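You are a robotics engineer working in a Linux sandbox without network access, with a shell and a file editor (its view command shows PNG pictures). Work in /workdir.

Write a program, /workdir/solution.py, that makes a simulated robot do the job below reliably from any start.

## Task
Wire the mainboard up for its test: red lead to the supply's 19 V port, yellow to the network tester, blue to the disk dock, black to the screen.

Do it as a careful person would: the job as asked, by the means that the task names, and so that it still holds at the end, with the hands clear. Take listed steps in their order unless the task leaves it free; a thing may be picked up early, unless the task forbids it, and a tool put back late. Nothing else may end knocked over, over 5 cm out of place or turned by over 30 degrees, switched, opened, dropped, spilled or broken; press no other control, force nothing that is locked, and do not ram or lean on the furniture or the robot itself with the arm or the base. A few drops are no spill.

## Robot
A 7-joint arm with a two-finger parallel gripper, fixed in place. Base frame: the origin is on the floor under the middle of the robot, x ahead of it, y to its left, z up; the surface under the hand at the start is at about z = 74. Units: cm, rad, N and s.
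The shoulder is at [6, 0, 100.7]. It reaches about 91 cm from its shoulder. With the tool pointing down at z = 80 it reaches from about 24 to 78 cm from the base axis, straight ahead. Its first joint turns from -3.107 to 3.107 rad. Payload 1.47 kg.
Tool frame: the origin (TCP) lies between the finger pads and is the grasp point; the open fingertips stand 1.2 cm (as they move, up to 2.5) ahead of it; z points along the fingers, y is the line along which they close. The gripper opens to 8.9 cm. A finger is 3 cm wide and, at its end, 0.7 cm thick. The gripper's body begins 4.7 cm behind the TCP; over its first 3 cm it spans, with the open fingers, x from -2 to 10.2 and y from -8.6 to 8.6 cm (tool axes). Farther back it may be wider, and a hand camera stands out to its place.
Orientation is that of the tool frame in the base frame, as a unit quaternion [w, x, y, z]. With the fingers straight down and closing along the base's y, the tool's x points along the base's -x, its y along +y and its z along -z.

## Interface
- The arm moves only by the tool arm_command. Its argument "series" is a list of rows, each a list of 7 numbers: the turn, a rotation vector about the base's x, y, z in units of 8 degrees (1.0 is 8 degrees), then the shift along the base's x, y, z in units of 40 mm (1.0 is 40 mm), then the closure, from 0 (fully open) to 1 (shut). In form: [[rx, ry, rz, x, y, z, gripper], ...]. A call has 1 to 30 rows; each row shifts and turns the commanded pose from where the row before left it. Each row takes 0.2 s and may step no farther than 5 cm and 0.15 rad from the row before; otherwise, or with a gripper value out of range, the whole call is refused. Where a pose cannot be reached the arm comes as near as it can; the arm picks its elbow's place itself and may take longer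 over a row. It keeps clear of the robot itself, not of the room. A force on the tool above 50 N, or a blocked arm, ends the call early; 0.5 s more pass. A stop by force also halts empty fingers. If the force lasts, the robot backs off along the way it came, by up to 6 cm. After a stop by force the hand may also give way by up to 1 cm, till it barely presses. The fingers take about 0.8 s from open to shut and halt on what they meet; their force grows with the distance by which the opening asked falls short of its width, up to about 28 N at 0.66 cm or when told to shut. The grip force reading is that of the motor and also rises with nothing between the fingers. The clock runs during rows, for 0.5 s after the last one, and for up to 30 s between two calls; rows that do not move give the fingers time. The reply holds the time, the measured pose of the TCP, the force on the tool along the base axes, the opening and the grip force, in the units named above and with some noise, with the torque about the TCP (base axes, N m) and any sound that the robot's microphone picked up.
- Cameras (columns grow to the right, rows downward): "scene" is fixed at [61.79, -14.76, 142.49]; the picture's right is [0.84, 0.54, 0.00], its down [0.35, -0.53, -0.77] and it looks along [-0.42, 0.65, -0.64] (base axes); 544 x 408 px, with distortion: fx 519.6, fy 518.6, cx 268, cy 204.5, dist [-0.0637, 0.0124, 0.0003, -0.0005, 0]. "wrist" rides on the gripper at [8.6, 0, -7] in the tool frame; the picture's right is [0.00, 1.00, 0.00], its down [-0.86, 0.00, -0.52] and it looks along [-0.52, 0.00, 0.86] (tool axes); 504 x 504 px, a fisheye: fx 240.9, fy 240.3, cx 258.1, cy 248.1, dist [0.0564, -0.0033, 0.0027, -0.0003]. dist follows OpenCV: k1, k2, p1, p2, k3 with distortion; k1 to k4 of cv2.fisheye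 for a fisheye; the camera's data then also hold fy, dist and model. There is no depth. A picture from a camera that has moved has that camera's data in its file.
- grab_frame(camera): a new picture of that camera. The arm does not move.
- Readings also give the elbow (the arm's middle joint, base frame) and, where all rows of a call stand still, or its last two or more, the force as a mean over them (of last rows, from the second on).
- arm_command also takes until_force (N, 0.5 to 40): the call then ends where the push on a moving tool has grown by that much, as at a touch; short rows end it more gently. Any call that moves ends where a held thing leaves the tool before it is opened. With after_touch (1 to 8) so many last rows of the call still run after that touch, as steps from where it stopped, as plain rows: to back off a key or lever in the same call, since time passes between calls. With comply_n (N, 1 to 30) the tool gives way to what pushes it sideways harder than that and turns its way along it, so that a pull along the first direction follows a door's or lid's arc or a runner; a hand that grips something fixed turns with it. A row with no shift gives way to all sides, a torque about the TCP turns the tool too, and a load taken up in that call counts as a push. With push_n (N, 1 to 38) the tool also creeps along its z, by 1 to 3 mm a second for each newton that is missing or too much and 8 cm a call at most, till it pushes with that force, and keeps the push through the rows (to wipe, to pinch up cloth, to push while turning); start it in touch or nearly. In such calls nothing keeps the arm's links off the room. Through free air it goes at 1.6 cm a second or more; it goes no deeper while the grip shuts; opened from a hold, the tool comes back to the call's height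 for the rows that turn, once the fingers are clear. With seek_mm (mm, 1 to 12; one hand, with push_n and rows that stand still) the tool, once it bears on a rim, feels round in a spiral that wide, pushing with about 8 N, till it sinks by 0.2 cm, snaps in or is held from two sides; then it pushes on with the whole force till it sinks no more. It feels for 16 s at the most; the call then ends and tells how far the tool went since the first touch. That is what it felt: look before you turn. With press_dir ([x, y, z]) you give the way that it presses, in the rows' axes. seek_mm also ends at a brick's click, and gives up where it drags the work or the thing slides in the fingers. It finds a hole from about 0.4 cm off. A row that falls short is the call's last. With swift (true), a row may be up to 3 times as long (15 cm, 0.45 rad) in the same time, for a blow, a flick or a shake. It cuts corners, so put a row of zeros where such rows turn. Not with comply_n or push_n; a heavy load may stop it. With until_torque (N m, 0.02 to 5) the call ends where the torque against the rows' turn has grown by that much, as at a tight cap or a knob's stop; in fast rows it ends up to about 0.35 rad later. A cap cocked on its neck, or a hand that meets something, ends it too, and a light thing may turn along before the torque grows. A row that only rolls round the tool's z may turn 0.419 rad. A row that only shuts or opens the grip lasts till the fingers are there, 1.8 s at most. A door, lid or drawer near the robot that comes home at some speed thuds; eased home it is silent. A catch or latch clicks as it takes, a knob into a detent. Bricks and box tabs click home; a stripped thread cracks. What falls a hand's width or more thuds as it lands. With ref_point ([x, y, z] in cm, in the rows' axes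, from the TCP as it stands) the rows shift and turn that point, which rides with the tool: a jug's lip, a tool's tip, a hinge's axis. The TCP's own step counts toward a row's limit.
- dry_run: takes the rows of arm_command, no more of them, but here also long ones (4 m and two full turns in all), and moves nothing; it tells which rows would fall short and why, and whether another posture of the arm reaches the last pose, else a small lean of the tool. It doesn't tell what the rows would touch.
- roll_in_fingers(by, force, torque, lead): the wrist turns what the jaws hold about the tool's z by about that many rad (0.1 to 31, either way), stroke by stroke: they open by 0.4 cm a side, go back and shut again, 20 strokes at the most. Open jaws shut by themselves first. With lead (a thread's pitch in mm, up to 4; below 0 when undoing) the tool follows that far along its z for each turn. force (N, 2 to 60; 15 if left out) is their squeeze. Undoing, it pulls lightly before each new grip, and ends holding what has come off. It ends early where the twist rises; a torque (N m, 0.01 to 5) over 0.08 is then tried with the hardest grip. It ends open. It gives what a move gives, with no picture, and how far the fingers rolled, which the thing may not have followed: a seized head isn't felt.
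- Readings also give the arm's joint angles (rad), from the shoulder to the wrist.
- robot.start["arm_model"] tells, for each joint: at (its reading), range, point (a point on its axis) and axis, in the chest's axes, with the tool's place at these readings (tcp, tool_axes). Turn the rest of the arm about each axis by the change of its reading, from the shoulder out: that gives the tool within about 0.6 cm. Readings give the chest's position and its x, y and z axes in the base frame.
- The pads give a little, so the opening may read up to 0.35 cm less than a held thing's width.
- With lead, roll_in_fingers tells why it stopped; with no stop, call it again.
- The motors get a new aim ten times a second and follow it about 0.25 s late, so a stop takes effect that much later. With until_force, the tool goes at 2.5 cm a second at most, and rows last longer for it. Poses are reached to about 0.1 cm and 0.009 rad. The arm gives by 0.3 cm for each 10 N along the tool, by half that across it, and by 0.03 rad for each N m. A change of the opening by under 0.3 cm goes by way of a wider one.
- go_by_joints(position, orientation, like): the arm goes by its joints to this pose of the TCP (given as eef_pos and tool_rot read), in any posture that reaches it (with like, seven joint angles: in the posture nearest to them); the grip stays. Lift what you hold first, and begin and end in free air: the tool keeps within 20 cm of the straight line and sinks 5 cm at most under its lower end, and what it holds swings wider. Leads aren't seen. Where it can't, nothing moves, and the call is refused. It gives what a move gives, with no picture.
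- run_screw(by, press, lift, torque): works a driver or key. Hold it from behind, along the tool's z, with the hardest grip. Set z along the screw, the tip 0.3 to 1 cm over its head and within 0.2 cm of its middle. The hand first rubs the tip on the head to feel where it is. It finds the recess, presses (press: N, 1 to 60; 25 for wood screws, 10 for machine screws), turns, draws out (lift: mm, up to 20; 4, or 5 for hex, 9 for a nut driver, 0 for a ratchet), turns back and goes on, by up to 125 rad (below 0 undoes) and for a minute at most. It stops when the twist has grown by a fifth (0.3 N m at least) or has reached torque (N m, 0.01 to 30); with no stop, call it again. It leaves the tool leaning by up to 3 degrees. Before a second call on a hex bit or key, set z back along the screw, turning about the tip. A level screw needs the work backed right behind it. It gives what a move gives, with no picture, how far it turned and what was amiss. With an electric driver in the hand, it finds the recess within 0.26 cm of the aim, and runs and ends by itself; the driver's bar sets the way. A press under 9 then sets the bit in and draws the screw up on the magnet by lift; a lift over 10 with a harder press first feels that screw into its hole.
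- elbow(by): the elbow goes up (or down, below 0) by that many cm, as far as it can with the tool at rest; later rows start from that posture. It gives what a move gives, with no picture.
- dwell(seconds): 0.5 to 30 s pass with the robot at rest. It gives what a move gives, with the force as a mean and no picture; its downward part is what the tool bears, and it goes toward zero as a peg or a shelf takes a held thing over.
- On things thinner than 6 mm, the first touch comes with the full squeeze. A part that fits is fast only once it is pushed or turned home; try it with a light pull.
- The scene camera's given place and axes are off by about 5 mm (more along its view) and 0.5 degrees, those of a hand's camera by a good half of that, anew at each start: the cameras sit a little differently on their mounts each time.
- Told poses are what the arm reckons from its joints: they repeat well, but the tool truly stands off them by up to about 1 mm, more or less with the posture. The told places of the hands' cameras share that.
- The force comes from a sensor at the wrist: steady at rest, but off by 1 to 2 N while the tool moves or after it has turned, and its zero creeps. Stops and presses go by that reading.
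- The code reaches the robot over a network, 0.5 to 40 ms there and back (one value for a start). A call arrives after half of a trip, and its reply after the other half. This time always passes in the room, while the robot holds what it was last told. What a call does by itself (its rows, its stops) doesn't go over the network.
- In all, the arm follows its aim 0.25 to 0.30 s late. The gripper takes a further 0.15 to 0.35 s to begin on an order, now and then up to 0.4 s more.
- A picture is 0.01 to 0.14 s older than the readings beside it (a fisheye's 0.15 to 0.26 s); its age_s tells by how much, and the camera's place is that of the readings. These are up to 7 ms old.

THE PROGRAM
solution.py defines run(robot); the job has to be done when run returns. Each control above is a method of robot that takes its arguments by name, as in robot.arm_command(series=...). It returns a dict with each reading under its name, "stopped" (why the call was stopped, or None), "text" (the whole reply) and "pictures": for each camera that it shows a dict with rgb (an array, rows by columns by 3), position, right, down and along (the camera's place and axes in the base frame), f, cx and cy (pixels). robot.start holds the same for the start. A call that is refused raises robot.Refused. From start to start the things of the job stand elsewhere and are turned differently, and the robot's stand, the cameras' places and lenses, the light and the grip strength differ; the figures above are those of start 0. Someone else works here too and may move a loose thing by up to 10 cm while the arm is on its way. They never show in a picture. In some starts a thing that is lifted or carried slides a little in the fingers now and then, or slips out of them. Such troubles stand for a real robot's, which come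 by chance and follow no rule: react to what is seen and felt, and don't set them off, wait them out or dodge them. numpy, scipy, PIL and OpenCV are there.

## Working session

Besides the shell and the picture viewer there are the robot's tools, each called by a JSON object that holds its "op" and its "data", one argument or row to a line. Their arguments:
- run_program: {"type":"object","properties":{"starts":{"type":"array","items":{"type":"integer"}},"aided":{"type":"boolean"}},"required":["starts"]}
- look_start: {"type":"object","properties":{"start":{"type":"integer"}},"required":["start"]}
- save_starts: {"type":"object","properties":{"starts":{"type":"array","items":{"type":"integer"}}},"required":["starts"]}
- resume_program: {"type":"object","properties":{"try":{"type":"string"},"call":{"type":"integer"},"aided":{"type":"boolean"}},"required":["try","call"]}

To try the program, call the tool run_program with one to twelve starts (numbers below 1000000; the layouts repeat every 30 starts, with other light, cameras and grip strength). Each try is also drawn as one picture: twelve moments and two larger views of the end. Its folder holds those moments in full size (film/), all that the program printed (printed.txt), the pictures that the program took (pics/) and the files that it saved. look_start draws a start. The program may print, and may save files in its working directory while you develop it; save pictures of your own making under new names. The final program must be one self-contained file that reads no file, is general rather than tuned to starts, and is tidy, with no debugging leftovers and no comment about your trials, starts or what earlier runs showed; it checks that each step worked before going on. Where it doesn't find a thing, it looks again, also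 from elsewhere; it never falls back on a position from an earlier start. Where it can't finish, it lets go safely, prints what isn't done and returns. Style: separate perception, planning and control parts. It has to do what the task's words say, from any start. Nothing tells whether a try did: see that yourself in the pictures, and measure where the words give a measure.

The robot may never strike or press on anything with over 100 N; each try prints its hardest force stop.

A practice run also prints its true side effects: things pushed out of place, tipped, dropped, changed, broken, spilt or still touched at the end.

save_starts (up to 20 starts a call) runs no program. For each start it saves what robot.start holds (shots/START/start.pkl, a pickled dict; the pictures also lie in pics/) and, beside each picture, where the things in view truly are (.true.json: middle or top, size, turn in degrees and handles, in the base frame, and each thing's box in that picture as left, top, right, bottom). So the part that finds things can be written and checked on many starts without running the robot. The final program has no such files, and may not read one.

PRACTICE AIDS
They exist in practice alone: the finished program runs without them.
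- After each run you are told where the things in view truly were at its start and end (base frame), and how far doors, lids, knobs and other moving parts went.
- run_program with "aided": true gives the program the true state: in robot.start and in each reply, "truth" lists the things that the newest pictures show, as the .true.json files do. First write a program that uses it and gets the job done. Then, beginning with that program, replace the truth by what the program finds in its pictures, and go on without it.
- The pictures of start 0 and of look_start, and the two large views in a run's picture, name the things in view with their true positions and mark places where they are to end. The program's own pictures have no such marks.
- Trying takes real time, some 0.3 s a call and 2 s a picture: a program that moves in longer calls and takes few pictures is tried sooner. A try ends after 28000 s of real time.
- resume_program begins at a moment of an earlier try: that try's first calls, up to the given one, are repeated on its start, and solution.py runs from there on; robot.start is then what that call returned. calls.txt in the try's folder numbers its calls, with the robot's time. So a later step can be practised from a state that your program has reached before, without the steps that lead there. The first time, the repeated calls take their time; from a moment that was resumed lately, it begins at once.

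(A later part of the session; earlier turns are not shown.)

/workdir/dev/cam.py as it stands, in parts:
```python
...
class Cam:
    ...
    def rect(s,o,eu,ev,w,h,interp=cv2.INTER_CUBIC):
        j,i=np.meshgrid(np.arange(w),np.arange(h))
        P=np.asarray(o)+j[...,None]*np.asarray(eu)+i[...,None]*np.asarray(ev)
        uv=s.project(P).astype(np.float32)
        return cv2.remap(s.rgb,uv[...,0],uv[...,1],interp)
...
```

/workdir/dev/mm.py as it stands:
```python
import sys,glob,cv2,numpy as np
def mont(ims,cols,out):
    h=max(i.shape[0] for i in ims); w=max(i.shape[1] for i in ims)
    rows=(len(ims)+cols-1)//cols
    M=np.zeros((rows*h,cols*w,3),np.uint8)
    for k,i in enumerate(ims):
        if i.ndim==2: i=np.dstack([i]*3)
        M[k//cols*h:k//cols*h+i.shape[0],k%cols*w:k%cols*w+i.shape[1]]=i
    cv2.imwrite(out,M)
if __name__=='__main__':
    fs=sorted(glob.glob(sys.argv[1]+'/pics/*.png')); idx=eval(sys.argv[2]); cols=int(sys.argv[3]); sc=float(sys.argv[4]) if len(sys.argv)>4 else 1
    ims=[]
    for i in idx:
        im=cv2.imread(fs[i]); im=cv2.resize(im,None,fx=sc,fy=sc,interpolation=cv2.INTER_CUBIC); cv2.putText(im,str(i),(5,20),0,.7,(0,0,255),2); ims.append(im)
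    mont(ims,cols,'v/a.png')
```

{"op": "run_program", "data": {
  "starts": [0,1,2,4,8,11,16,18],
  "aided": true
}}

```text
start 0: the program ran to its end; ended at 22 s after 28 calls; force stops 0; side effects: none; picture: runs/004_start0/film.png
truly, at the start (base frame, cm): red lead middle [14.6, 46.2, 74.3]; red plug middle [20.3, 56.0, 74.5], turned -46.0 degrees; red plug middle [24.6, 51.5, 74.5], turned -46.0 degrees; yellow lead middle [25.1, 38.6, 74.3]; yellow plug middle [28.5, 49.6, 74.6], turned -33.0 degrees; yellow plug middle [33.7, 46.3, 74.6], turned -33.0 degrees; blue lead middle [37.6, 30.3, 74.2]; blue plug middle [36.0, 41.5, 74.4], turned -8.0 degrees; blue plug middle [42.1, 40.7, 74.4], turned -8.0 degrees; black lead middle [29.5, 22.9, 74.3]; black plug middle [32.7, 33.8, 74.5], turned -33.0 degrees; black plug middle [38.6, 29.8, 74.6], turned -35.0 degrees; red tape gun middle [8.0, 70.1, 76.9], turned 55.0 degrees
truly, at the end (base frame, cm): red lead middle [14.6, 46.2, 74.3]; red plug middle [20.3, 56.0, 74.5], turned -46.0 degrees; red plug middle [24.6, 51.5, 74.5], turned -46.0 degrees; yellow lead middle [25.1, 38.6, 74.3]; yellow plug middle [28.5, 49.6, 74.6], turned -33.0 degrees; yellow plug middle [33.7, 46.3, 74.6], turned -33.0 degrees; blue lead middle [37.6, 30.3, 74.2]; blue plug middle [36.0, 41.5, 74.4], turned -8.0 degrees; blue plug middle [42.1, 40.7, 74.4], turned -8.0 degrees; black lead middle [29.5, 22.9, 74.3]; black plug middle [32.7, 33.8, 74.5], turned -33.0 degrees; black plug middle [38.6, 29.8, 74.6], turned -35.0 degrees; red tape gun middle [8.0, 70.1, 76.9], turned 55.0 degrees; hinge box middle [8.0, 90.7, 75.2], turned 45.0 degrees; brown carton right wall middle [-8.3, 80.8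, 74.4], turned to 2.0 degrees (shut 90.0, open 0.0); paste box middle [3.4, 95.3, 75.2], turned 43.0 degrees
truly, parts that move: brown carton right wall turns from 90 (shut) to 0 (open) degrees: 2 at the start, 2 to 2 on the way, 2 at the end; brown carton right bottom flap turns from 90 (shut) to 0 (open) degrees: -0 at the start, -0 to -0 on the way, -0 at the end
go [34.38 43.88 98.  ] err [ 0.06 -0.09 -0.05] [ 0.002  0.001 -0.006] [0.7, -0.2, 0.1] 0.0 None []
[1.222, 0.171, -0.244, 1.801, 0.047, 1.175, -2.96] [10.6, 9.01, 128.71]
go [23.78 58.73 89.  ] err [-0.06 -0.05  0.  ] [ 0.002 -0.001 -0.002] [-0.1, -0.3, 0.5] 0.0 None []
[1.574, 0.353, -0.274, 1.981, -0.316, 0.45, -2.332] [7.4, 14.79, 126.5]
go [28.02 54.49 89.  ] err [-0.01 -0.09 -0.03] [ 0.002 -0.001 -0.002] [0.1, -0.2, 0.5] 0.0 None []
[1.48, 0.267, -0.278, 2.108, -0.312, 0.38, -2.429] [8.61, 12.4, 127.6]
go [33.68 48.83 89.  ] err [-0.03 -0.09 -0.01] [ 0.002 -0.001 -0.002] [0.0, -0.4, 0.6] 0.0 None []
[1.33, 0.182, -0.269, 2.234, -0.257, 0.305, -2.62] [9.79, 9.68, 128.6]
go [39.33 43.18 89.  ] err [-0.02 -0.07 -0.06] [ 0.002 -0.001 -0.002] [0.1, -0.2, 0.6] 0.0 None []
[1.159, 0.133, -0.244, 2.313, -0.112, 0.255, -2.899] [10.72, 7.7, 129.11]
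go [44.99 37.52 89.  ] err [-0.02 -0.09 -0.01] [ 0.002 -0.001 -0.002] [0.1, -0.6, 0.3] 0.0 None []
[0.304, 0.127, 0.449, 2.332, -0.136, 0.244, -3.063] [13.28, 4.72, 129.19]
go [49.23 33.28 89.  ] err [ 0.05 -0.11  0.01] [ 0.002 -0.001 -0.002] [-0.1, -0.5, 0.5] 0.0 None []
[-0.29, 0.216, 0.915, 2.302, -0.298, 0.271, -3.081] [16.18, 1.29, 128.6]
go [52.77 33.98 85.  ] err [ 0.01 -0.07  0.03] [-0.    -0.002 -0.003] [0.0, -0.5, 0.5] 0.0 None []
[-0.14, 0.421, 0.67, 2.215, -0.822, 0.094, -2.707] [22.01, 1.11, 125.79]
go [48.53 38.23 85.  ] err [ 0.02 -0.11  0.02] [-0.    -0.002 -0.003] [0.2, -0.5, 0.4] 0.0 None []
[0.082, 0.367, 0.55, 2.229, -0.908, 0.086, -2.489] [20.38, 3.9, 126.41]
go [42.16 44.59 85.  ] err [ 0.03 -0.1  -0.04] [-0.    -0.002 -0.003] [0.0, -0.5, 0.5] 0.0 None []
[0.368, 0.346, 0.443, 2.197, -1.054, 0.147, -2.166] [18.61, 7.3, 126.71]
go [38.63 48.13 85.  ] err [ 0.01 -0.1  -0.04] [-0.    -0.002 -0.003] [0.0, -0.6, 0.4] 0.0 None []
[0.485, 0.361, 0.438, 2.157, -1.103, 0.213, -2.028] [18.0, 8.9, 126.38]
go [35.09 51.66 85.  ] err [ 0.01 -0.12 -0.02] [-0.    -0.002 -0.003] [-0.1, -0.6, 0.4] 0.0 None []
[0.586, 0.391, 0.452, 2.103, -1.127, 0.29, -1.927] [17.71, 10.51, 126.01]
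go [28.73 58.03 85.  ] err [-0.03 -0.12 -0.01] [-0.    -0.002 -0.003] [-0.1, -0.5, 0.7] 0.0 None []
[0.761, 0.483, 0.485, 1.96, -1.134, 0.447, -1.805] [17.09, 13.99, 124.5]
go [24.48 62.27 85.  ] err [ 0.03 -0.08 -0.03] [-0.    -0.002 -0.003] [-0.1, -0.6, 0.4] 0.0 None []
[0.876, 0.569, 0.503, 1.829, -1.126, 0.557, -1.759] [16.59, 16.71, 122.89]

start 1: the program ran to its end; ended at 22 s after 28 calls; force stops 0; side effects: none; picture: runs/004_start1/film.png
truly, at the start (base frame, cm): red lead middle [17.8, 49.5, 74.3]; red plug middle [25.4, 58.0, 74.5], turned -58.0 degrees; red plug middle [28.6, 52.7, 74.5], turned -58.0 degrees; yellow lead middle [36.7, 41.9, 74.3]; yellow plug middle [39.3, 53.2, 74.6], turned -29.0 degrees; yellow plug middle [44.7, 50.2, 74.6], turned -29.0 degrees; blue lead middle [44.8, 31.2, 74.3]; blue plug middle [49.7, 41.4, 74.4], turned -41.0 degrees; blue plug middle [54.3, 37.3, 74.4], turned -41.0 degrees; black lead middle [43.2, 21.5, 74.3]; black plug middle [47.6, 32.0, 74.5], turned -40.0 degrees; black plug middle [52.4, 28.1, 74.5], turned -39.0 degrees; red tape gun middle [15.1, 70.1, 76.9], turned 55.0 degrees
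truly, at the end (base frame, cm): red lead middle [17.8, 49.5, 74.3]; red plug middle [25.4, 58.0, 74.5], turned -58.0 degrees; red plug middle [28.6, 52.7, 74.5], turned -58.0 degrees; yellow lead middle [36.7, 41.9, 74.3]; yellow plug middle [39.3, 53.2, 74.6], turned -29.0 degrees; yellow plug middle [44.7, 50.2, 74.6], turned -29.0 degrees; blue lead middle [44.8, 31.2, 74.3]; blue plug middle [49.7, 41.4, 74.4], turned -41.0 degrees; blue plug middle [54.3, 37.3, 74.4], turned -41.0 degrees; black lead middle [43.2, 21.5, 74.3]; black plug middle [47.6, 32.0, 74.5], turned -40.0 degrees; black plug middle [52.4, 28.1, 74.5], turned -39.0 degrees; red tape gun middle [15.1, 70.1, 76.9], turned 55.0 degrees; hinge box middle [15.1, 90.7, 75.2], turned 45.0 degrees; paste box middle [10.5, 95.3, 75.2], turned 43.0 degrees; brown carton back top flap middle [2.2, 89.2, 75.1], turned to 0.0 degrees (shut 90.0, open 0.0)
truly, parts that move: brown carton right wall turns from 90 (shut) to 0 (open) degrees: 2 at the start, 2 to 2 on the way, 2 at the end; brown carton right bottom flap turns from 90 (shut) to 0 (open) degrees: -0 at the start, -0 to -0 on the way, -0 at the end; brown carton right top flap turns from 90 (shut) to 0 (open) degrees: -0 at the start, -0 to -0 on the way, -0 at the end; brown carton back top flap turns from 90 (shut) to 0 (open) degrees: 0 at the start, 0 to 0 on the way, 0 at the end
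go [40.38 44.38 98.  ] err [-0.02  0.02 -0.05] [0.005 0.004 0.003] [0.0, -0.1, -0.2] 0.0 None []
[0.923, 0.302, -0.016, 1.62, 0.01, 1.22, -3.025] [14.31, 10.89, 127.1]
go [29.78 59.23 89.  ] err [-0.14 -0.06  0.02] [ 0.001 -0.002  0.002] [0.1, -0.1, -0.3] 0.0 None []
[1.29, 0.405, -0.077, 1.888, -0.358, 0.461, -2.412] [10.9, 15.61, 125.62]
go [34.02 54.99 89.  ] err [-0.08 -0.04 -0.01] [ 0.001 -0.002  0.002] [0.0, -0.1, -0.3] 0.0 None []
[1.175, 0.339, -0.061, 1.998, -0.326, 0.396, -2.531] [11.91, 13.4, 126.6]
go [39.68 49.33 89.  ] err [-0.03 -0.04 -0.03] [ 0.001 -0.002  0.002] [0.0, 0.1, 0.1] 0.0 None []
[0.997, 0.276, -0.023, 2.1, -0.241, 0.328, -2.74] [13.2, 10.9, 127.51]
go [45.33 43.68 89.  ] err [-0.03 -0.07  0.02] [ 0.001 -0.002  0.002] [0.1, 0.0, -0.1] 0.0 None []
[0.796, 0.246, 0.04, 2.152, -0.103, 0.295, -3.004] [14.39, 8.9, 127.81]
go [50.99 38.02 89.  ] err [-0.02  0.    0.01] [ 0.001 -0.002  0.002] [0.1, 0.3, -0.2] 0.0 None []
[0.218, 0.283, 0.476, 2.14, -0.227, 0.305, -3.079] [17.79, 5.09, 127.51]
go [55.23 33.78 89.  ] err [-0.02 -0.02  0.05] [ 0.001 -0.002  0.002] [0.1, 0.0, 0.0] 0.0 None []
[-0.164, 0.379, 0.761, 2.091, -0.4, 0.351, -3.081] [20.81, 1.21, 126.49]
go [58.77 34.48 85.  ] err [-0.06 -0.01 -0.03] [ 0.003 -0.001 -0.   ] [0.1, 0.0, -0.1] 0.0 None []
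[-0.155, 0.585, 0.696, 2.007, -0.789, 0.199, -2.829] [25.79, 0.3, 122.88]
go [54.53 38.73 85.  ] err [-0.04 -0.1  -0.02] [ 0.001 -0.002 -0.001] [0.1, 0.0, -0.2] 0.0 None []
[0.009, 0.522, 0.611, 2.046, -0.85, 0.171, -2.646] [24.29, 3.2, 124.0]
go [48.16 45.09 85.  ] err [-0.01 -0.06  0.  ] [ 0.001 -0.002 -0.001] [0.2, -0.1, -0.2] 0.0 None []
[0.269, 0.476, 0.503, 2.047, -0.955, 0.19, -2.365] [22.21, 7.1, 124.61]
go [44.63 48.63 85.  ] err [ 0.   -0.05 -0.06] [ 0.001 -0.002 -0.001] [0.1, -0.1, -0.2] 0.0 None []
[0.4, 0.476, 0.468, 2.021, -1.011, 0.23, -2.224] [21.3, 9.01, 124.59]
go [41.09 52.16 85.  ] err [-0.03 -0.05 -0.02] [ 0.001 -0.002 -0.001] [0.2, -0.2, -0.1] 0.0 None []
[0.513, 0.49, 0.456, 1.981, -1.047, 0.288, -2.108] [20.51, 10.8, 124.3]
go [34.73 58.53 85.  ] err [-0.05 -0.05  0.03] [ 0.001 -0.002 -0.001] [0.4, 0.0, -0.3] 0.0 None []
[0.7, 0.555, 0.463, 1.862, -1.077, 0.417, -1.962] [19.4, 14.31, 123.09]
go [30.48 62.77 85.  ] err [-0.02 -0.06 -0.03] [ 0. -0. -0.] [0.2, 0.0, -0.2] 0.0 None []
[0.819, 0.627, 0.471, 1.747, -1.079, 0.515, -1.901] [18.61, 16.89, 121.7]

start 2: the program ran to its end; ended at 21 s after 28 calls; force stops 0; side effects: none; picture: runs/004_start2/film.png
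truly, at the start (base frame, cm): red lead middle [11.2, 39.7, 74.3]; red plug middle [17.6, 49.1, 74.5], turned -51.0 degrees; red plug middle [21.5, 44.3, 74.5], turned -50.0 degrees; yellow lead middle [24.7, 37.0, 74.3]; yellow plug middle [31.2, 46.5, 74.6], turned -50.0 degrees; yellow plug middle [35.2, 41.7, 74.6], turned -50.0 degrees; blue lead middle [33.6, 21.3, 74.4]; blue plug middle [36.7, 33.1, 74.4], turned -27.0 degrees; blue plug middle [40.4, 28.7, 74.4], turned -20.0 degrees; black lead middle [40.7, 18.0, 74.4]; black plug middle [47.4, 26.5, 74.5], turned -56.0 degrees; black plug middle [51.7, 22.1, 74.5], turned -56.0 degrees; red tape gun middle [8.0, 63.0, 76.9], turned 55.0 degrees
truly, at the end (base frame, cm): red lead middle [11.2, 39.7, 74.3]; red plug middle [17.6, 49.1, 74.5], turned -51.0 degrees; red plug middle [21.5, 44.3, 74.5], turned -50.0 degrees; yellow lead middle [24.7, 37.0, 74.3]; yellow plug middle [31.2, 46.5, 74.6], turned -50.0 degrees; yellow plug middle [35.2, 41.7, 74.6], turned -50.0 degrees; blue lead middle [33.6, 21.3, 74.4]; blue plug middle [36.7, 33.1, 74.4], turned -27.0 degrees; blue plug middle [40.4, 28.7, 74.4], turned -20.0 degrees; black lead middle [40.7, 18.0, 74.4]; black plug middle [47.4, 26.5, 74.5], turned -56.0 degrees; black plug middle [51.7, 22.1, 74.5], turned -56.0 degrees; red tape gun middle [8.0, 63.0, 76.9], turned 55.0 degrees; hinge box middle [8.0, 83.7, 75.2], turned 45.0 degrees
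truly, parts that move: brown carton right wall turns from 90 (shut) to 0 (open) degrees: 2 at the start, 2 to 2 on the way, 2 at the end; brown carton right bottom flap turns from 90 (shut) to 0 (open) degrees: -0 at the start, -0 to -0 on the way, -0 at the end; brown carton back top flap turns from 90 (shut) to 0 (open) degrees: 0 at the start, 0 to 0 on the way, 0 at the end
go [33.88 36.88 98.  ] err [ 0.05 -0.06 -0.05] [-0.002  0.006 -0.004] [1.0, 0.3, -0.7] 0.0 None []
[1.051, -0.03, -0.127, 2.035, -0.002, 1.14, -3.0] [8.7, 3.4, 130.1]
go [23.28 51.73 89.  ] err [ 0.   -0.02  0.01] [0.002 0.003 0.   ] [1.0, 0.4, 0.0] 0.0 None []
[1.234, 0.147, 0.04, 2.239, -0.546, 0.407, -2.189] [8.9, 9.0, 128.91]
go [27.52 47.49 89.  ] err [-0.01 -0.05  0.01] [0.002 0.003 0.   ] [1.6, 0.8, -0.2] 0.0 None []
[1.14, 0.068, 0.012, 2.353, -0.487, 0.335, -2.346] [9.01, 6.6, 129.61]
go [33.18 41.83 89.  ] err [ 0.03 -0.06 -0.04] [0.    0.003 0.   ] [1.5, 0.5, 0.3] 0.0 None []
[1.03, -0.003, -0.045, 2.463, -0.346, 0.257, -2.625] [8.9, 4.29, 130.01]
go [38.83 36.18 89.  ] err [ 0.04 -0.07  0.05] [0.    0.003 0.   ] [1.3, 0.4, -0.1] 0.0 None []
[0.962, -0.04, -0.136, 2.517, -0.101, 0.218, -3.007] [8.89, 2.89, 130.19]
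go [44.49 30.52 89.  ] err [ 0.02 -0.08  0.  ] [0.    0.003 0.   ] [1.5, 0.7, -0.1] 0.0 None []
[2.037, -0.159, -1.417, 2.498, -0.302, 0.236, -3.063] [12.39, -1.1, 129.79]
go [48.73 26.28 89.  ] err [-0.01 -0.08 -0.04] [0.    0.003 0.   ] [1.0, 0.5, 0.1] 0.0 None []
[2.114, -0.29, -1.634, 2.44, -0.478, 0.284, -3.081] [15.01, -4.72, 128.7]
go [52.27 26.98 85.  ] err [ 0.04 -0.09 -0.01] [-0.002 -0.001  0.001] [0.8, 0.6, 0.2] 0.0 None []
[2.576, -0.414, -2.197, 2.347, -0.918, 0.082, -2.775] [20.61, -4.19, 126.3]
go [48.03 31.23 85.  ] err [ 0.02 -0.11  0.03] [-0.002 -0.001  0.001] [1.5, 0.3, 0.3] 0.0 None []
[2.658, -0.377, -2.176, 2.361, -1.176, 0.103, -2.412] [20.0, -2.5, 126.8]
go [41.66 37.59 85.  ] err [ 0.02 -0.09 -0.02] [-0.002 -0.001  0.001] [1.6, 0.7, 0.4] 0.0 None []
[2.756, -0.398, -2.053, 2.349, -1.424, 0.243, -2.007] [20.29, -0.81, 126.79]
go [38.13 41.13 85.  ] err [ 0.03 -0.07 -0.01] [-0.002 -0.001  0.001] [1.2, 0.1, 0.0] 0.0 None []
[2.813, -0.461, -1.962, 2.328, -1.496, 0.375, -1.864] [21.62, -0.19, 126.1]
go [34.59 44.66 85.  ] err [-0.   -0.03 -0.02] [-0.002 -0.001  0.001] [1.0, 0.5, -0.4] 0.0 None []
[2.918, -0.531, -1.915, 2.295, -1.531, 0.508, -1.758] [22.98, 1.18, 125.1]
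go [28.23 51.03 85.  ] err [ 0.02 -0.05  0.  ] [-0.    -0.     0.001] [1.4, 0.0, 0.1] 0.0 None []
[3.061, -1.033, -1.663, 2.194, -1.756, 1.077, -1.662] [31.8, 3.2, 115.32]
go [23.98 55.27 85.  ] err [ 4.06 -4.01  0.  ] [ 0.003  0.001 -0.004] [1.3, -0.1, 0.0] 0.0 None []
[3.06, -1.333, -1.539, 2.204, -1.908, 1.346, -1.714] [34.79, 2.91, 107.81]

start 4: the program ran to its end; ended at 22 s after 28 calls; force stops 0; side effects: none; picture: runs/004_start4/film.png
truly, at the start (base frame, cm): red lead middle [25.9, 38.6, 74.3]; red plug middle [25.9, 49.9, 74.5], turned -16.0 degrees; red plug middle [31.8, 48.2, 74.5], turned -16.0 degrees; yellow lead middle [21.2, 29.8, 74.4]; yellow plug middle [27.3, 39.5, 74.7], turned -46.0 degrees; yellow plug middle [31.5, 35.1, 74.6], turned -48.0 degrees; blue lead middle [33.2, 28.6, 74.2]; blue plug middle [37.8, 39.0, 74.4], turned -40.0 degrees; blue plug middle [42.6, 35.0, 74.4], turned -40.0 degrees; black lead middle [42.7, 20.1, 74.3]; black plug middle [47.2, 30.5, 74.5], turned -39.0 degrees; black plug middle [52.0, 26.6, 74.5], turned -39.0 degrees
truly, at the end (base frame, cm): red lead middle [25.9, 38.6, 74.3]; red plug middle [25.9, 49.9, 74.5], turned -16.0 degrees; red plug middle [31.8, 48.2, 74.5], turned -16.0 degrees; yellow lead middle [21.2, 29.8, 74.4]; yellow plug middle [27.3, 39.5, 74.7], turned -46.0 degrees; yellow plug middle [31.5, 35.1, 74.6], turned -48.0 degrees; blue lead middle [33.2, 28.6, 74.2]; blue plug middle [37.8, 39.0, 74.4], turned -40.0 degrees; blue plug middle [42.6, 35.0, 74.4], turned -40.0 degrees; black lead middle [42.7, 20.1, 74.3]; black plug middle [47.2, 30.5, 74.5], turned -39.0 degrees; black plug middle [52.0, 26.6, 74.5], turned -39.0 degrees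; red tape gun middle [8.0, 63.0, 76.9], turned 55.0 degrees; hinge box middle [8.0, 83.7, 75.2], turned 45.0 degrees
truly, parts that move: brown carton right wall turns from 90 (shut) to 0 (open) degrees: 2 at the start, 2 to 2 on the way, 2 at the end; brown carton right bottom flap turns from 90 (shut) to 0 (open) degrees: -0 at the start, -0 to -0 on the way, -0 at the end; brown carton back top flap turns from 90 (shut) to 0 (open) degrees: 0 at the start, 0 to 0 on the way, 0 at the end
go [33.88 36.88 98.  ] err [-0.01  0.01 -0.02] [-0.002  0.004  0.   ] [2.0, 0.3, 0.0] 0.0 None []
[1.36, -0.033, -0.429, 2.037, -0.012, 1.136, -2.993] [8.91, 3.32, 130.1]
go [23.28 51.73 89.  ] err [-0.05 -0.    0.02] [-0.002  0.002  0.001] [0.8, -0.4, 0.9] 0.0 None []
[1.52, 0.15, -0.246, 2.244, -0.463, 0.393, -2.248] [7.69, 9.28, 128.9]
go [27.52 47.49 89.  ] err [-0.12 -0.04  0.06] [-0.002  0.001  0.004] [0.9, -0.3, 0.8] 0.0 None []
[1.433, 0.07, -0.276, 2.356, -0.445, 0.33, -2.374] [8.41, 6.81, 129.59]
go [33.18 41.83 89.  ] err [-0.04 -0.05  0.  ] [-0.002  0.001  0.004] [1.0, -0.3, 0.9] 0.0 None []
[1.319, -0.005, -0.333, 2.461, -0.349, 0.26, -2.625] [8.9, 4.19, 130.01]
go [38.83 36.18 89.  ] err [-0.05 -0.06  0.02] [-0.002  0.001  0.002] [0.6, -0.1, 0.8] 0.0 None []
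[1.244, -0.044, -0.421, 2.517, -0.148, 0.22, -2.972] [9.18, 2.59, 130.2]
go [44.49 30.52 89.  ] err [-0.02 -0.08 -0.01] [-0.002  0.002  0.001] [0.8, -0.2, 0.6] 0.0 None []
[2.033, -0.157, -1.412, 2.498, -0.298, 0.237, -3.067] [12.29, -1.0, 129.8]
go [48.73 26.28 89.  ] err [-0.03 -0.09 -0.04] [-0.002  0.002  0.001] [0.7, -0.2, 0.8] 0.0 None []
[2.11, -0.29, -1.63, 2.44, -0.482, 0.286, -3.079] [14.9, -4.68, 128.7]
go [52.27 26.98 85.  ] err [-0.03 -0.08 -0.06] [0.002 0.    0.002] [0.5, -0.4, 1.1] 0.0 None []
[2.576, -0.414, -2.197, 2.351, -0.908, 0.079, -2.782] [20.6, -4.21, 126.28]
go [48.03 31.23 85.  ] err [-0.02 -0.1   0.03] [0.002 0.    0.002] [0.4, -0.5, 1.2] 0.0 None []
[2.662, -0.374, -2.18, 2.365, -1.157, 0.098, -2.428] [19.89, -2.41, 126.91]
go [41.66 37.59 85.  ] err [-0.06 -0.06 -0.01] [0.002 0.    0.002] [0.6, -0.2, 1.1] 0.0 None []
[2.756, -0.394, -2.054, 2.351, -1.417, 0.237, -2.012] [20.31, -0.81, 126.82]
go [38.13 41.13 85.  ] err [-0.05 -0.08  0.02] [0.002 0.    0.002] [0.6, -0.5, 1.2] 0.0 None []
[2.812, -0.457, -1.962, 2.332, -1.489, 0.368, -1.868] [21.51, -0.2, 126.09]
go [34.59 44.66 85.  ] err [-0.06 -0.04 -0.01] [0.002 0.    0.002] [0.5, -0.3, 1.4] 0.0 None []
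[2.916, -0.529, -1.915, 2.295, -1.527, 0.501, -1.759] [22.98, 1.18, 125.11]
go [28.23 51.03 85.  ] err [ 0.02 -0.06  0.02] [ 0. -0. -0.] [0.8, -0.3, 1.0] 0.0 None []
[3.06, -1.047, -1.656, 2.196, -1.763, 1.087, -1.662] [31.9, 3.08, 114.99]
go [23.98 55.27 85.  ] err [ 3.97 -4.03  0.01] [ 0.001  0.005 -0.   ] [0.6, -0.2, 1.3] 0.0 None []
[3.06, -1.272, -1.562, 2.201, -1.873, 1.292, -1.702] [34.29, 3.01, 109.4]

start 8: the program ran to its end; ended at 21 s after 28 calls; force stops 0; side effects: none; picture: runs/004_start8/film.png
truly, at the start (base frame, cm): red lead middle [17.2, 61.1, 74.3]; red plug middle [27.4, 66.2, 74.5], turned -79.0 degrees; red plug middle [28.5, 60.1, 74.5], turned -79.0 degrees; yellow lead middle [23.4, 47.9, 74.3]; yellow plug middle [32.6, 54.8, 74.6], turned -69.0 degrees; yellow plug middle [34.9, 49.0, 74.6], turned -69.0 degrees; blue lead middle [31.9, 47.4, 74.3]; blue plug middle [41.1, 54.1, 74.4], turned -70.0 degrees; blue plug middle [43.2, 48.2, 74.4], turned -70.0 degrees; black lead middle [28.6, 30.7, 74.2]; black plug middle [37.3, 38.0, 74.5], turned -66.0 degrees; black plug middle [39.8, 32.4, 74.5], turned -66.0 degrees
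truly, at the end (base frame, cm): red lead middle [17.2, 61.1, 74.3]; red plug middle [27.4, 66.2, 74.5], turned -79.0 degrees; red plug middle [28.5, 60.1, 74.5], turned -79.0 degrees; yellow lead middle [23.4, 47.9, 74.3]; yellow plug middle [32.6, 54.8, 74.6], turned -69.0 degrees; yellow plug middle [34.9, 49.0, 74.6], turned -69.0 degrees; blue lead middle [31.9, 47.4, 74.3]; blue plug middle [41.1, 54.1, 74.4], turned -70.0 degrees; blue plug middle [43.2, 48.2, 74.4], turned -70.0 degrees; black lead middle [28.6, 30.7, 74.2]; black plug middle [37.3, 38.0, 74.5], turned -66.0 degrees; black plug middle [39.8, 32.4, 74.5], turned -66.0 degrees; red tape gun middle [11.5, 73.6, 76.9], turned 55.0 degrees; hinge box middle [11.5, 94.3, 75.2], turned 45.0 degrees; paste box middle [6.9, 98.9, 75.2], turned 43.0 degrees; brown carton back top flap middle [-1.3, 92.8, 75.1], turned to 0.0 degrees (shut 90.0, open 0.0)
truly, parts that move: brown carton right wall turns from 90 (shut) to 0 (open) degrees: 2 at the start, 2 to 2 on the way, 2 at the end; brown carton right bottom flap turns from 90 (shut) to 0 (open) degrees: -0 at the start, -0 to -0 on the way, -0 at the end; brown carton back top flap turns from 90 (shut) to 0 (open) degrees: 0 at the start, 0 to 0 on the way, 0 at the end
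go [36.88 48.38 98.  ] err [-0.01 -0.01 -0.06] [-0.004 -0.002  0.   ] [-0.2, -0.1, 0.2] 0.0 None []
[1.016, 0.349, -0.014, 1.553, 0.002, 1.243, -2.927] [13.89, 12.7, 126.39]
go [26.28 63.23 89.  ] err [-0.01 -0.03 -0.01] [-0.002  0.001  0.002] [0.1, 0.0, 0.0] 0.0 None []
[1.377, 0.492, -0.089, 1.747, -0.347, 0.536, -2.354] [10.0, 18.0, 124.0]
go [30.52 58.99 89.  ] err [ 0.02 -0.07 -0.05] [-0.002  0.001  0.002] [0.1, -0.2, 0.3] 0.0 None []
[1.276, 0.408, -0.079, 1.887, -0.337, 0.457, -2.445] [11.19, 15.6, 125.5]
go [36.18 53.33 89.  ] err [ 0.03 -0.04  0.  ] [-0.002  0.001  0.002] [0.6, -0.1, -0.1] 0.0 None []
[1.155, 0.325, -0.093, 2.023, -0.258, 0.374, -2.634] [12.19, 12.9, 126.82]
go [41.83 47.68 89.  ] err [-0.01 -0.05 -0.03] [-0.002  0.001  0.002] [-0.2, -0.1, -0.2] 0.0 None []
[0.97, 0.274, -0.044, 2.107, -0.161, 0.319, -2.855] [13.49, 10.59, 127.5]
go [47.49 42.02 89.  ] err [ 0.03 -0.03  0.03] [-0.002  0.001  0.002] [0.0, 0.0, -0.3] 0.0 None []
[0.681, 0.257, 0.108, 2.136, -0.079, 0.304, -3.081] [15.29, 8.3, 127.7]
go [51.73 37.78 89.  ] err [ 0.02 -0.02  0.04] [-0.002  0.001  0.002] [0.2, 0.0, 0.2] 0.0 None []
[0.173, 0.304, 0.51, 2.117, -0.25, 0.321, -3.081] [18.5, 4.79, 127.29]
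go [55.27 38.48 85.  ] err [-0.07 -0.07 -0.06] [-0.003  0.001  0.001] [0.2, 0.2, 0.0] 0.0 None []
[0.131, 0.49, 0.485, 2.056, -0.609, 0.134, -2.84] [23.39, 4.78, 124.39]
go [51.03 42.73 85.  ] err [-0.01 -0.04 -0.03] [-0.003  0.001  0.001] [0.1, -0.2, 0.1] 0.0 None []
[0.283, 0.466, 0.424, 2.058, -0.742, 0.145, -2.606] [22.09, 6.9, 124.7]
go [44.66 49.09 85.  ] err [ 0.02 -0.09  0.02] [-0.003  0.001  0.001] [0.3, 0.0, -0.2] 0.0 None []
[0.545, 0.456, 0.321, 2.025, -0.846, 0.192, -2.337] [20.01, 10.39, 124.79]
go [41.13 52.63 85.  ] err [ 0.02 -0.06 -0.02] [-0.003  0.001  0.001] [0.0, -0.1, 0.0] 0.0 None []
[0.665, 0.473, 0.295, 1.979, -0.89, 0.243, -2.213] [19.08, 12.19, 124.49]
go [37.59 56.16 85.  ] err [-0.01 -0.03 -0.01] [-0.001  0.001  0.002] [0.1, -0.1, -0.2] 0.0 None []
[0.771, 0.503, 0.29, 1.918, -0.918, 0.307, -2.114] [18.19, 14.0, 123.92]
go [31.23 62.53 85.  ] err [ 0.03 -0.05 -0.03] [-0.001  0.001  0.002] [0.2, -0.1, -0.1] 0.0 None []
[0.939, 0.593, 0.302, 1.759, -0.934, 0.443, -1.993] [16.91, 17.5, 122.18]
go [26.98 66.77 85.  ] err [-0.01 -0.06 -0.08] [-0.003  0.002  0.001] [-0.2, -0.2, -0.2] 0.0 None []
[1.045, 0.677, 0.316, 1.618, -0.929, 0.545, -1.948] [15.79, 20.1, 120.39]

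start 11: the program ran to its end; ended at 22 s after 28 calls; force stops 0; side effects: none; picture: runs/004_start11/film.png
truly, at the start (base frame, cm): red lead middle [22.8, 45.1, 74.3]; red plug middle [31.7, 50.2, 74.5], turned -64.0 degrees; red plug middle [34.4, 44.6, 74.5], turned -64.0 degrees; yellow lead middle [20.8, 32.5, 74.3]; yellow plug middle [27.3, 42.0, 74.6], turned -50.0 degrees; yellow plug middle [31.3, 37.2, 74.6], turned -50.0 degrees; blue lead middle [33.7, 30.5, 74.2]; blue plug middle [40.2, 39.8, 74.4], turned -51.0 degrees; blue plug middle [44.1, 34.9, 74.4], turned -51.0 degrees; black lead middle [39.7, 17.0, 74.3]; black plug middle [43.3, 27.7, 74.5], turned -34.0 degrees; black plug middle [48.4, 24.2, 74.5], turned -34.0 degrees
truly, at the end (base frame, cm): red lead middle [22.8, 45.1, 74.3]; red plug middle [31.7, 50.2, 74.5], turned -64.0 degrees; red plug middle [34.4, 44.6, 74.5], turned -64.0 degrees; yellow lead middle [20.8, 32.5, 74.3]; yellow plug middle [27.3, 42.0, 74.6], turned -50.0 degrees; yellow plug middle [31.3, 37.2, 74.6], turned -50.0 degrees; blue lead middle [33.7, 30.5, 74.2]; blue plug middle [40.2, 39.8, 74.4], turned -51.0 degrees; blue plug middle [44.1, 34.9, 74.4], turned -51.0 degrees; black lead middle [39.7, 17.0, 74.3]; black plug middle [43.3, 27.7, 74.5], turned -34.0 degrees; black plug middle [48.4, 24.2, 74.5], turned -34.0 degrees; red tape gun middle [8.0, 63.0, 76.9], turned 55.0 degrees; hinge box middle [8.0, 83.7, 75.2], turned 45.0 degrees
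truly, parts that move: brown carton right wall turns from 90 (shut) to 0 (open) degrees: 2 at the start, 2 to 2 on the way, 2 at the end; brown carton right bottom flap turns from 90 (shut) to 0 (open) degrees: -0 at the start, -0 to -0 on the way, -0 at the end; brown carton back top flap turns from 90 (shut) to 0 (open) degrees: 0 at the start, 0 to 0 on the way, 0 at the end
go [33.88 36.38 98.  ] err [0.02 0.01 0.04] [0.001 0.003 0.   ] [-0.7, 0.3, 0.4] 0.0 None []
[0.941, -0.044, -0.024, 2.051, 0.002, 1.136, -3.011] [8.47, 3.1, 130.19]
go [23.28 51.23 89.  ] err [0.   0.02 0.03] [-0.003 -0.001 -0.001] [-0.1, 0.2, 0.3] 0.0 None []
[1.127, 0.136, 0.145, 2.251, -0.581, 0.415, -2.162] [9.2, 8.61, 129.02]
go [27.52 46.99 89.  ] err [-0.03 -0.02  0.04] [-0.002  0.002 -0.   ] [-0.5, 0.4, 0.3] 0.0 None []
[1.035, 0.056, 0.115, 2.365, -0.51, 0.337, -2.328] [9.0, 6.2, 129.7]
go [33.18 41.33 89.  ] err [ 0.04 -0.04 -0.02] [-0.003 -0.001 -0.001] [-0.2, 0.3, 0.5] 0.0 None []
[0.93, -0.016, 0.051, 2.477, -0.342, 0.255, -2.634] [8.59, 4.01, 130.1]
go [38.83 35.68 89.  ] err [ 0.01 -0.09  0.  ] [-0.003 -0.001 -0.001] [-0.4, 0.2, 0.2] 0.0 None []
[0.876, -0.051, -0.054, 2.531, -0.091, 0.215, -3.023] [8.62, 2.69, 130.21]
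go [44.49 30.02 89.  ] err [ 0.04 -0.05  0.04] [-0.002  0.002 -0.   ] [-0.4, 0.3, 0.3] 0.0 None []
[1.983, -0.169, -1.375, 2.506, -0.326, 0.237, -3.053] [12.29, -1.6, 129.81]
go [48.73 25.78 89.  ] err [ 0.05 -0.07  0.  ] [-0.002  0.002 -0.   ] [-0.4, 0.3, 0.2] 0.0 None []
[2.079, -0.295, -1.609, 2.445, -0.49, 0.288, -3.081] [14.81, -5.1, 128.7]
go [52.27 26.48 85.  ] err [ 0.02 -0.01  0.02] [-0.004 -0.     0.001] [-0.2, 0.4, 0.2] 0.0 None []
[2.546, -0.415, -2.175, 2.353, -0.927, 0.089, -2.775] [20.5, -4.58, 126.3]
go [48.03 30.73 85.  ] err [ 0.05 -0.08  0.07] [-0.005 -0.003 -0.   ] [-0.1, 0.2, 0.2] 0.0 None []
[2.651, -0.36, -2.18, 2.377, -1.131, 0.089, -2.456] [19.59, -2.41, 127.1]
go [41.66 37.09 85.  ] err [ 0.04 -0.05  0.03] [-0.002 -0.001  0.001] [-0.1, 0.2, 0.4] 0.0 None []
[2.735, -0.387, -2.044, 2.36, -1.414, 0.232, -2.021] [19.97, -1.01, 126.89]
go [38.13 40.63 85.  ] err [ 0.   -0.04  0.04] [-0.002 -0.001  0.001] [-0.1, 0.1, 0.6] 0.0 None []
[2.812, -0.426, -1.977, 2.342, -1.473, 0.34, -1.874] [20.8, 0.0, 126.5]
go [34.59 44.16 85.  ] err [ 0.02 -0.01  0.05] [-0.003  0.001  0.001] [-0.2, 0.4, 0.4] 0.0 None []
[2.896, -0.517, -1.902, 2.309, -1.524, 0.494, -1.766] [22.71, 0.88, 125.29]
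go [28.23 50.53 85.  ] err [ 0.07 -0.06 -0.03] [-0.004 -0.002  0.   ] [-0.4, 0.2, 0.5] 0.0 None []
[3.063, -0.916, -1.714, 2.206, -1.7, 0.97, -1.644] [30.01, 3.29, 118.0]
go [23.98 54.77 85.  ] err [ 3.7  -3.65  0.04] [ 0.003  0.004 -0.008] [-0.4, 0.4, 0.4] 0.0 None []
[3.061, -1.215, -1.581, 2.204, -1.847, 1.25, -1.674] [33.82, 2.98, 110.91]

start 16: the program ran to its end; ended at 24 s after 28 calls; force stops 0; side effects: none; picture: runs/004_start16/film.png
truly, at the start (base frame, cm): red lead middle [23.8, 40.1, 74.3]; red plug middle [29.2, 50.1, 74.5], turned -45.0 degrees; red plug middle [33.6, 45.7, 74.5], turned -45.0 degrees; yellow lead middle [33.8, 31.6, 74.3]; yellow plug middle [39.4, 41.7, 74.6], turned -45.0 degrees; yellow plug middle [43.8, 37.3, 74.6], turned -45.0 degrees; blue lead middle [41.1, 19.8, 74.2]; blue plug middle [48.0, 28.8, 74.4], turned -54.0 degrees; blue plug middle [51.7, 23.8, 74.4], turned -54.0 degrees; black lead middle [51.7, 19.0, 74.3]; black plug middle [59.5, 27.4, 74.5], turned -64.0 degrees; black plug middle [62.3, 21.9, 74.5], turned -64.0 degrees; red tape gun middle [18.6, 59.5, 76.9], turned 55.0 degrees
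truly, at the end (base frame, cm): red lead middle [23.8, 40.1, 74.3]; red plug middle [29.2, 50.1, 74.5], turned -45.0 degrees; red plug middle [33.6, 45.7, 74.5], turned -45.0 degrees; yellow lead middle [33.8, 31.6, 74.3]; yellow plug middle [39.4, 41.7, 74.6], turned -45.0 degrees; yellow plug middle [43.8, 37.3, 74.6], turned -45.0 degrees; blue lead middle [41.1, 19.8, 74.2]; blue plug middle [48.0, 28.8, 74.4], turned -54.0 degrees; blue plug middle [51.7, 23.8, 74.4], turned -54.0 degrees; black lead middle [51.7, 19.0, 74.3]; black plug middle [59.5, 27.4, 74.5], turned -64.0 degrees; black plug middle [62.3, 21.9, 74.5], turned -64.0 degrees; red tape gun middle [18.6, 59.5, 76.9], turned 55.0 degrees; hinge box middle [18.6, 80.1, 75.2], turned 45.0 degrees; paste box middle [14.0, 84.7, 75.2], turned 43.0 degrees; brown carton back top flap middle [5.8, 78.6, 75.1], turned to 0.0 degrees (shut 90.0, open 0.0)
truly, parts that move: brown carton right top flap turns from 90 (shut) to 0 (open) degrees: -0 at the start, -0 to -0 on the way, -0 at the end; brown carton right wall turns from 90 (shut) to 0 (open) degrees: 2 at the start, 2 to 2 on the way, 2 at the end; brown carton back top flap turns from 90 (shut) to 0 (open) degrees: 0 at the start, 0 to 0 on the way, 0 at the end
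go [44.38 33.38 98.  ] err [ 0.02 -0.01 -0.03] [-0.001  0.002 -0.004] [-0.1, 1.0, 0.0] 0.0 None []
[2.639, -0.785, -1.52, 1.801, -0.792, 1.445, -2.656] [26.51, -5.31, 121.6]
go [33.78 48.23 89.  ] err [-0.07 -0.06  0.02] [-0.     0.002  0.004] [-0.5, 1.4, -0.2] 0.0 None []
[2.937, -0.682, -1.742, 2.147, -1.288, 0.784, -1.988] [25.79, 1.2, 122.91]
go [38.02 43.99 89.  ] err [-0.07 -0.07 -0.03] [ 0.001  0.001 -0.   ] [-0.4, 1.5, -0.1] 0.0 None []
[2.749, -0.693, -1.696, 2.201, -1.29, 0.74, -2.096] [25.71, -2.49, 122.79]
go [43.68 38.33 89.  ] err [-0.05 -0.06 -0.02] [ 0.001  0.001 -0.   ] [-0.8, 1.4, 0.2] 0.0 None []
[2.539, -0.738, -1.663, 2.231, -1.281, 0.705, -2.274] [25.51, -7.09, 122.0]
go [49.33 32.68 89.  ] err [ 0.01 -0.08 -0.02] [ 0.001  0.001 -0.   ] [-0.5, 1.6, 0.1] 0.0 None []
[2.384, -0.806, -1.665, 2.21, -1.258, 0.702, -2.473] [25.21, -11.0, 120.59]
go [54.99 27.02 89.  ] err [ 0.05 -0.1   0.  ] [ 0.001  0.001 -0.   ] [-0.6, 1.6, -0.2] 0.0 None []
[2.286, -0.887, -1.689, 2.136, -1.222, 0.724, -2.683] [25.11, -13.97, 118.8]
go [59.23 22.78 89.  ] err [-0.01 -0.14 -0.02] [ 0.001  0.001 -0.   ] [-0.3, 1.3, 0.1] 0.0 None []
[2.244, -0.949, -1.712, 2.053, -1.189, 0.754, -2.838] [25.21, -15.69, 117.19]
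go [62.77 23.48 85.  ] err [-0.04 -0.11 -0.03] [ 0. -0. -0.] [-0.5, 1.4, -0.2] 0.0 None []
[2.34, -1.04, -1.868, 1.977, -1.354, 0.593, -2.791] [27.69, -15.21, 114.2]
go [58.53 27.73 85.  ] err [ 0.02 -0.1   0.04] [-0.001 -0.001 -0.001] [-0.8, 1.4, 0.0] 0.0 None []
[2.391, -0.974, -1.861, 2.063, -1.431, 0.572, -2.601] [27.79, -13.4, 115.9]
go [52.16 34.09 85.  ] err [-0.01 -0.15  0.03] [-0.001 -0.001 -0.001] [-0.3, 1.7, 0.0] 0.0 None []
[2.505, -0.895, -1.845, 2.147, -1.536, 0.581, -2.321] [28.1, -10.11, 117.91]
go [48.63 37.63 85.  ] err [-0.01 -0.1   0.02] [-0.001 -0.001 -0.001] [-0.7, 1.6, 0.0] 0.0 None []
[2.595, -0.867, -1.836, 2.166, -1.58, 0.609, -2.18] [28.5, -7.8, 118.6]
go [45.09 41.16 85.  ] err [ 0.02 -0.12  0.04] [-0.001 -0.001 -0.001] [-0.3, 1.7, -0.4] 0.0 None []
[2.697, -0.85, -1.829, 2.171, -1.607, 0.651, -2.054] [28.8, -5.31, 119.11]
go [38.73 47.53 85.  ] err [ 0.   -0.14  0.06] [-0.001 -0.001 -0.001] [-0.5, 1.6, -0.2] 0.0 None []
[2.92, -0.843, -1.833, 2.135, -1.63, 0.75, -1.869] [29.28, -0.1, 119.2]
go [34.48 51.77 85.  ] err [ 0.04 -0.06  0.05] [ 0. -0. -0.] [-0.5, 1.8, -0.1] 0.0 None []
[3.061, -0.963, -1.778, 2.075, -1.689, 0.923, -1.787] [30.99, 3.1, 116.52]

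start 18: the program ran to its end; ended at 22 s after 28 calls; force stops 0; side effects: none; picture: runs/004_start18/film.png
truly, at the start (base frame, cm): red lead middle [25.7, 33.2, 74.3]; red plug middle [27.4, 44.4, 74.5], turned -25.0 degrees; red plug middle [33.0, 41.8, 74.5], turned -25.0 degrees; yellow lead middle [33.9, 28.5, 74.3]; yellow plug middle [38.4, 39.2, 74.6], turned -39.0 degrees; yellow plug middle [43.2, 35.3, 74.6], turned -39.0 degrees; blue lead middle [42.6, 17.3, 74.3]; blue plug middle [46.4, 28.0, 74.4], turned -36.0 degrees; blue plug middle [51.5, 24.3, 74.5], turned -35.0 degrees; black lead middle [47.0, 18.0, 74.4]; black plug middle [57.1, 22.9, 74.5], turned -77.0 degrees; black plug middle [58.3, 17.1, 74.5], turned -81.0 degrees
truly, at the end (base frame, cm): red lead middle [25.7, 33.2, 74.3]; red plug middle [27.4, 44.4, 74.5], turned -25.0 degrees; red plug middle [33.0, 41.8, 74.5], turned -25.0 degrees; yellow lead middle [33.9, 28.5, 74.3]; yellow plug middle [38.4, 39.2, 74.6], turned -39.0 degrees; yellow plug middle [43.2, 35.3, 74.6], turned -39.0 degrees; blue lead middle [42.6, 17.3, 74.3]; blue plug middle [46.4, 28.0, 74.4], turned -36.0 degrees; blue plug middle [51.5, 24.3, 74.5], turned -35.0 degrees; black lead middle [47.0, 18.0, 74.4]; black plug middle [57.1, 22.9, 74.5], turned -77.0 degrees; black plug middle [58.3, 17.1, 74.5], turned -81.0 degrees; red tape gun middle [15.1, 55.9, 76.9], turned 55.0 degrees; hinge box middle [15.1, 76.6, 75.2], turned 45.0 degrees; brown carton right wall middle [-1.2, 66.7, 74.4], turned to 2.0 degrees (shut 90.0, open 0.0); paste box middle [10.5, 81.2, 75.2], turned 43.0 degrees
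truly, parts that move: brown carton right wall turns from 90 (shut) to 0 (open) degrees: 2 at the start, 2 to 2 on the way, 2 at the end; brown carton right bottom flap turns from 90 (shut) to 0 (open) degrees: -0 at the start, -0 to -0 on the way, -0 at the end; brown carton right top flap turns from 90 (shut) to 0 (open) degrees: -0 at the start, -0 to -0 on the way, -0 at the end
go [40.88 29.38 98.  ] err [-0.04  0.01  0.01] [0. 0. 0.] [-0.6, 0.3, 0.1] 0.0 None []
[2.073, -0.22, -1.292, 2.058, -0.232, 1.155, -3.044] [12.8, -1.88, 129.59]
go [30.28 44.23 89.  ] err [-0.09 -0.02 -0.06] [-0.001 -0.005 -0.001] [-0.5, 0.0, -0.1] 0.0 None []
[2.143, 0.031, -1.072, 2.433, -0.382, 0.279, -2.501] [8.01, 5.39, 129.91]
go [34.52 39.99 89.  ] err [-0.08 -0.02 -0.01] [-0.001 -0.005 -0.001] [-0.4, -0.1, 0.0] 0.0 None []
[2.053, -0.059, -1.124, 2.487, -0.468, 0.258, -2.583] [10.01, 2.6, 130.1]
go [40.18 34.33 89.  ] err [-0.03 -0.06  0.  ] [-0.    -0.002  0.002] [-0.6, 0.1, 0.0] 0.0 None []
[1.984, -0.143, -1.248, 2.519, -0.454, 0.239, -2.801] [11.59, -0.29, 129.89]
go [45.83 28.68 89.  ] err [-0.05 -0.07  0.03] [-0.    -0.002  0.002] [-0.5, 0.3, -0.1] 0.0 None []
[2.089, -0.361, -1.545, 2.459, -0.759, 0.328, -2.784] [15.61, -6.29, 128.2]
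go [51.49 23.02 89.  ] err [-0.03 -0.08  0.01] [-0.    -0.002  0.002] [-0.4, 0.0, 0.2] 0.0 None []
[2.061, -0.593, -1.649, 2.351, -0.946, 0.468, -2.854] [18.51, -12.32, 124.79]
go [55.73 18.78 89.  ] err [-0.03 -0.06  0.  ] [-0.    -0.002  0.002] [-0.4, -0.2, 0.0] 0.0 None []
[2.047, -0.73, -1.696, 2.248, -0.991, 0.562, -2.964] [19.81, -15.39, 122.11]
go [59.27 19.48 85.  ] err [-0.08 -0.06 -0.02] [-0.001 -0.001 -0.001] [-0.3, 0.0, 0.1] 0.0 None []
[2.201, -0.853, -1.906, 2.164, -1.239, 0.421, -2.848] [23.71, -15.78, 118.72]
go [55.03 23.73 85.  ] err [-0.05 -0.03  0.03] [-0.001 -0.003  0.001] [-0.2, -0.1, 0.0] 0.0 None []
[2.255, -0.757, -1.899, 2.25, -1.326, 0.37, -2.635] [23.41, -13.39, 120.79]
go [48.66 30.09 85.  ] err [-0.08 -0.03 -0.02] [-0.001 -0.003 -0.001] [-0.2, 0.1, 0.1] 0.0 None []
[2.391, -0.623, -1.892, 2.33, -1.449, 0.332, -2.302] [22.89, -8.9, 123.5]
go [45.13 33.63 85.  ] err [ 0.02 -0.08 -0.05] [-0.002 -0.001  0.001] [-0.6, -0.1, 0.2] 0.0 None []
[2.482, -0.585, -1.874, 2.349, -1.51, 0.356, -2.129] [22.9, -6.71, 124.31]
go [41.59 37.16 85.  ] err [-0.05 -0.04  0.03] [-0.001 -0.003  0.001] [-0.2, 0.1, 0.1] 0.0 None []
[2.595, -0.55, -1.862, 2.354, -1.538, 0.393, -1.979] [22.82, -4.3, 124.89]
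go [35.23 43.53 85.  ] err [-0.04 -0.04  0.05] [ 0.001 -0.002  0.001] [-0.3, 0.0, 0.0] 0.0 None []
[2.843, -0.548, -1.868, 2.318, -1.55, 0.513, -1.775] [23.29, -0.1, 124.92]
go [30.98 47.77 85.  ] err [-0.03  0.    0.  ] [ 0.001 -0.002  0.001] [-0.2, 0.2, -0.2] 0.0 None []
[3.025, -0.611, -1.871, 2.257, -1.56, 0.644, -1.676] [24.48, 2.9, 123.8]
```

```bash
cd /workdir; cat > dev/r3.py <<'E'
import sys; sys.path.insert(0,'dev')
from cam import *
from mm import mont
UP=np.array([0,0,1.])
ims=[]
for s in (0,1,2,4,8,11,16,18):
    out=pickle.load(open(f'runs/004_start{s}/out.pkl','rb'))
    c,yaw=out[0]['frame']; f=np.array([np.cos(yaw),np.sin(yaw),0]); l=np.array([-f[1],f[0],0])
    C=[Cam(o['pictures']['wrist']) for o in out]
    k=28
    row=[C[i].rect(c+a*l+9*UP,-l/k,-UP/20,w*k,int(9.5*20))[:,:,::-1] for i,a,w in ((1,27,18),(3,10,20),(6,-9,18))]
    ims.append(np.hstack(row))
mont(ims,1,'v/a.png')
E
python3 dev/r3.py
```

```text
(no output)
```

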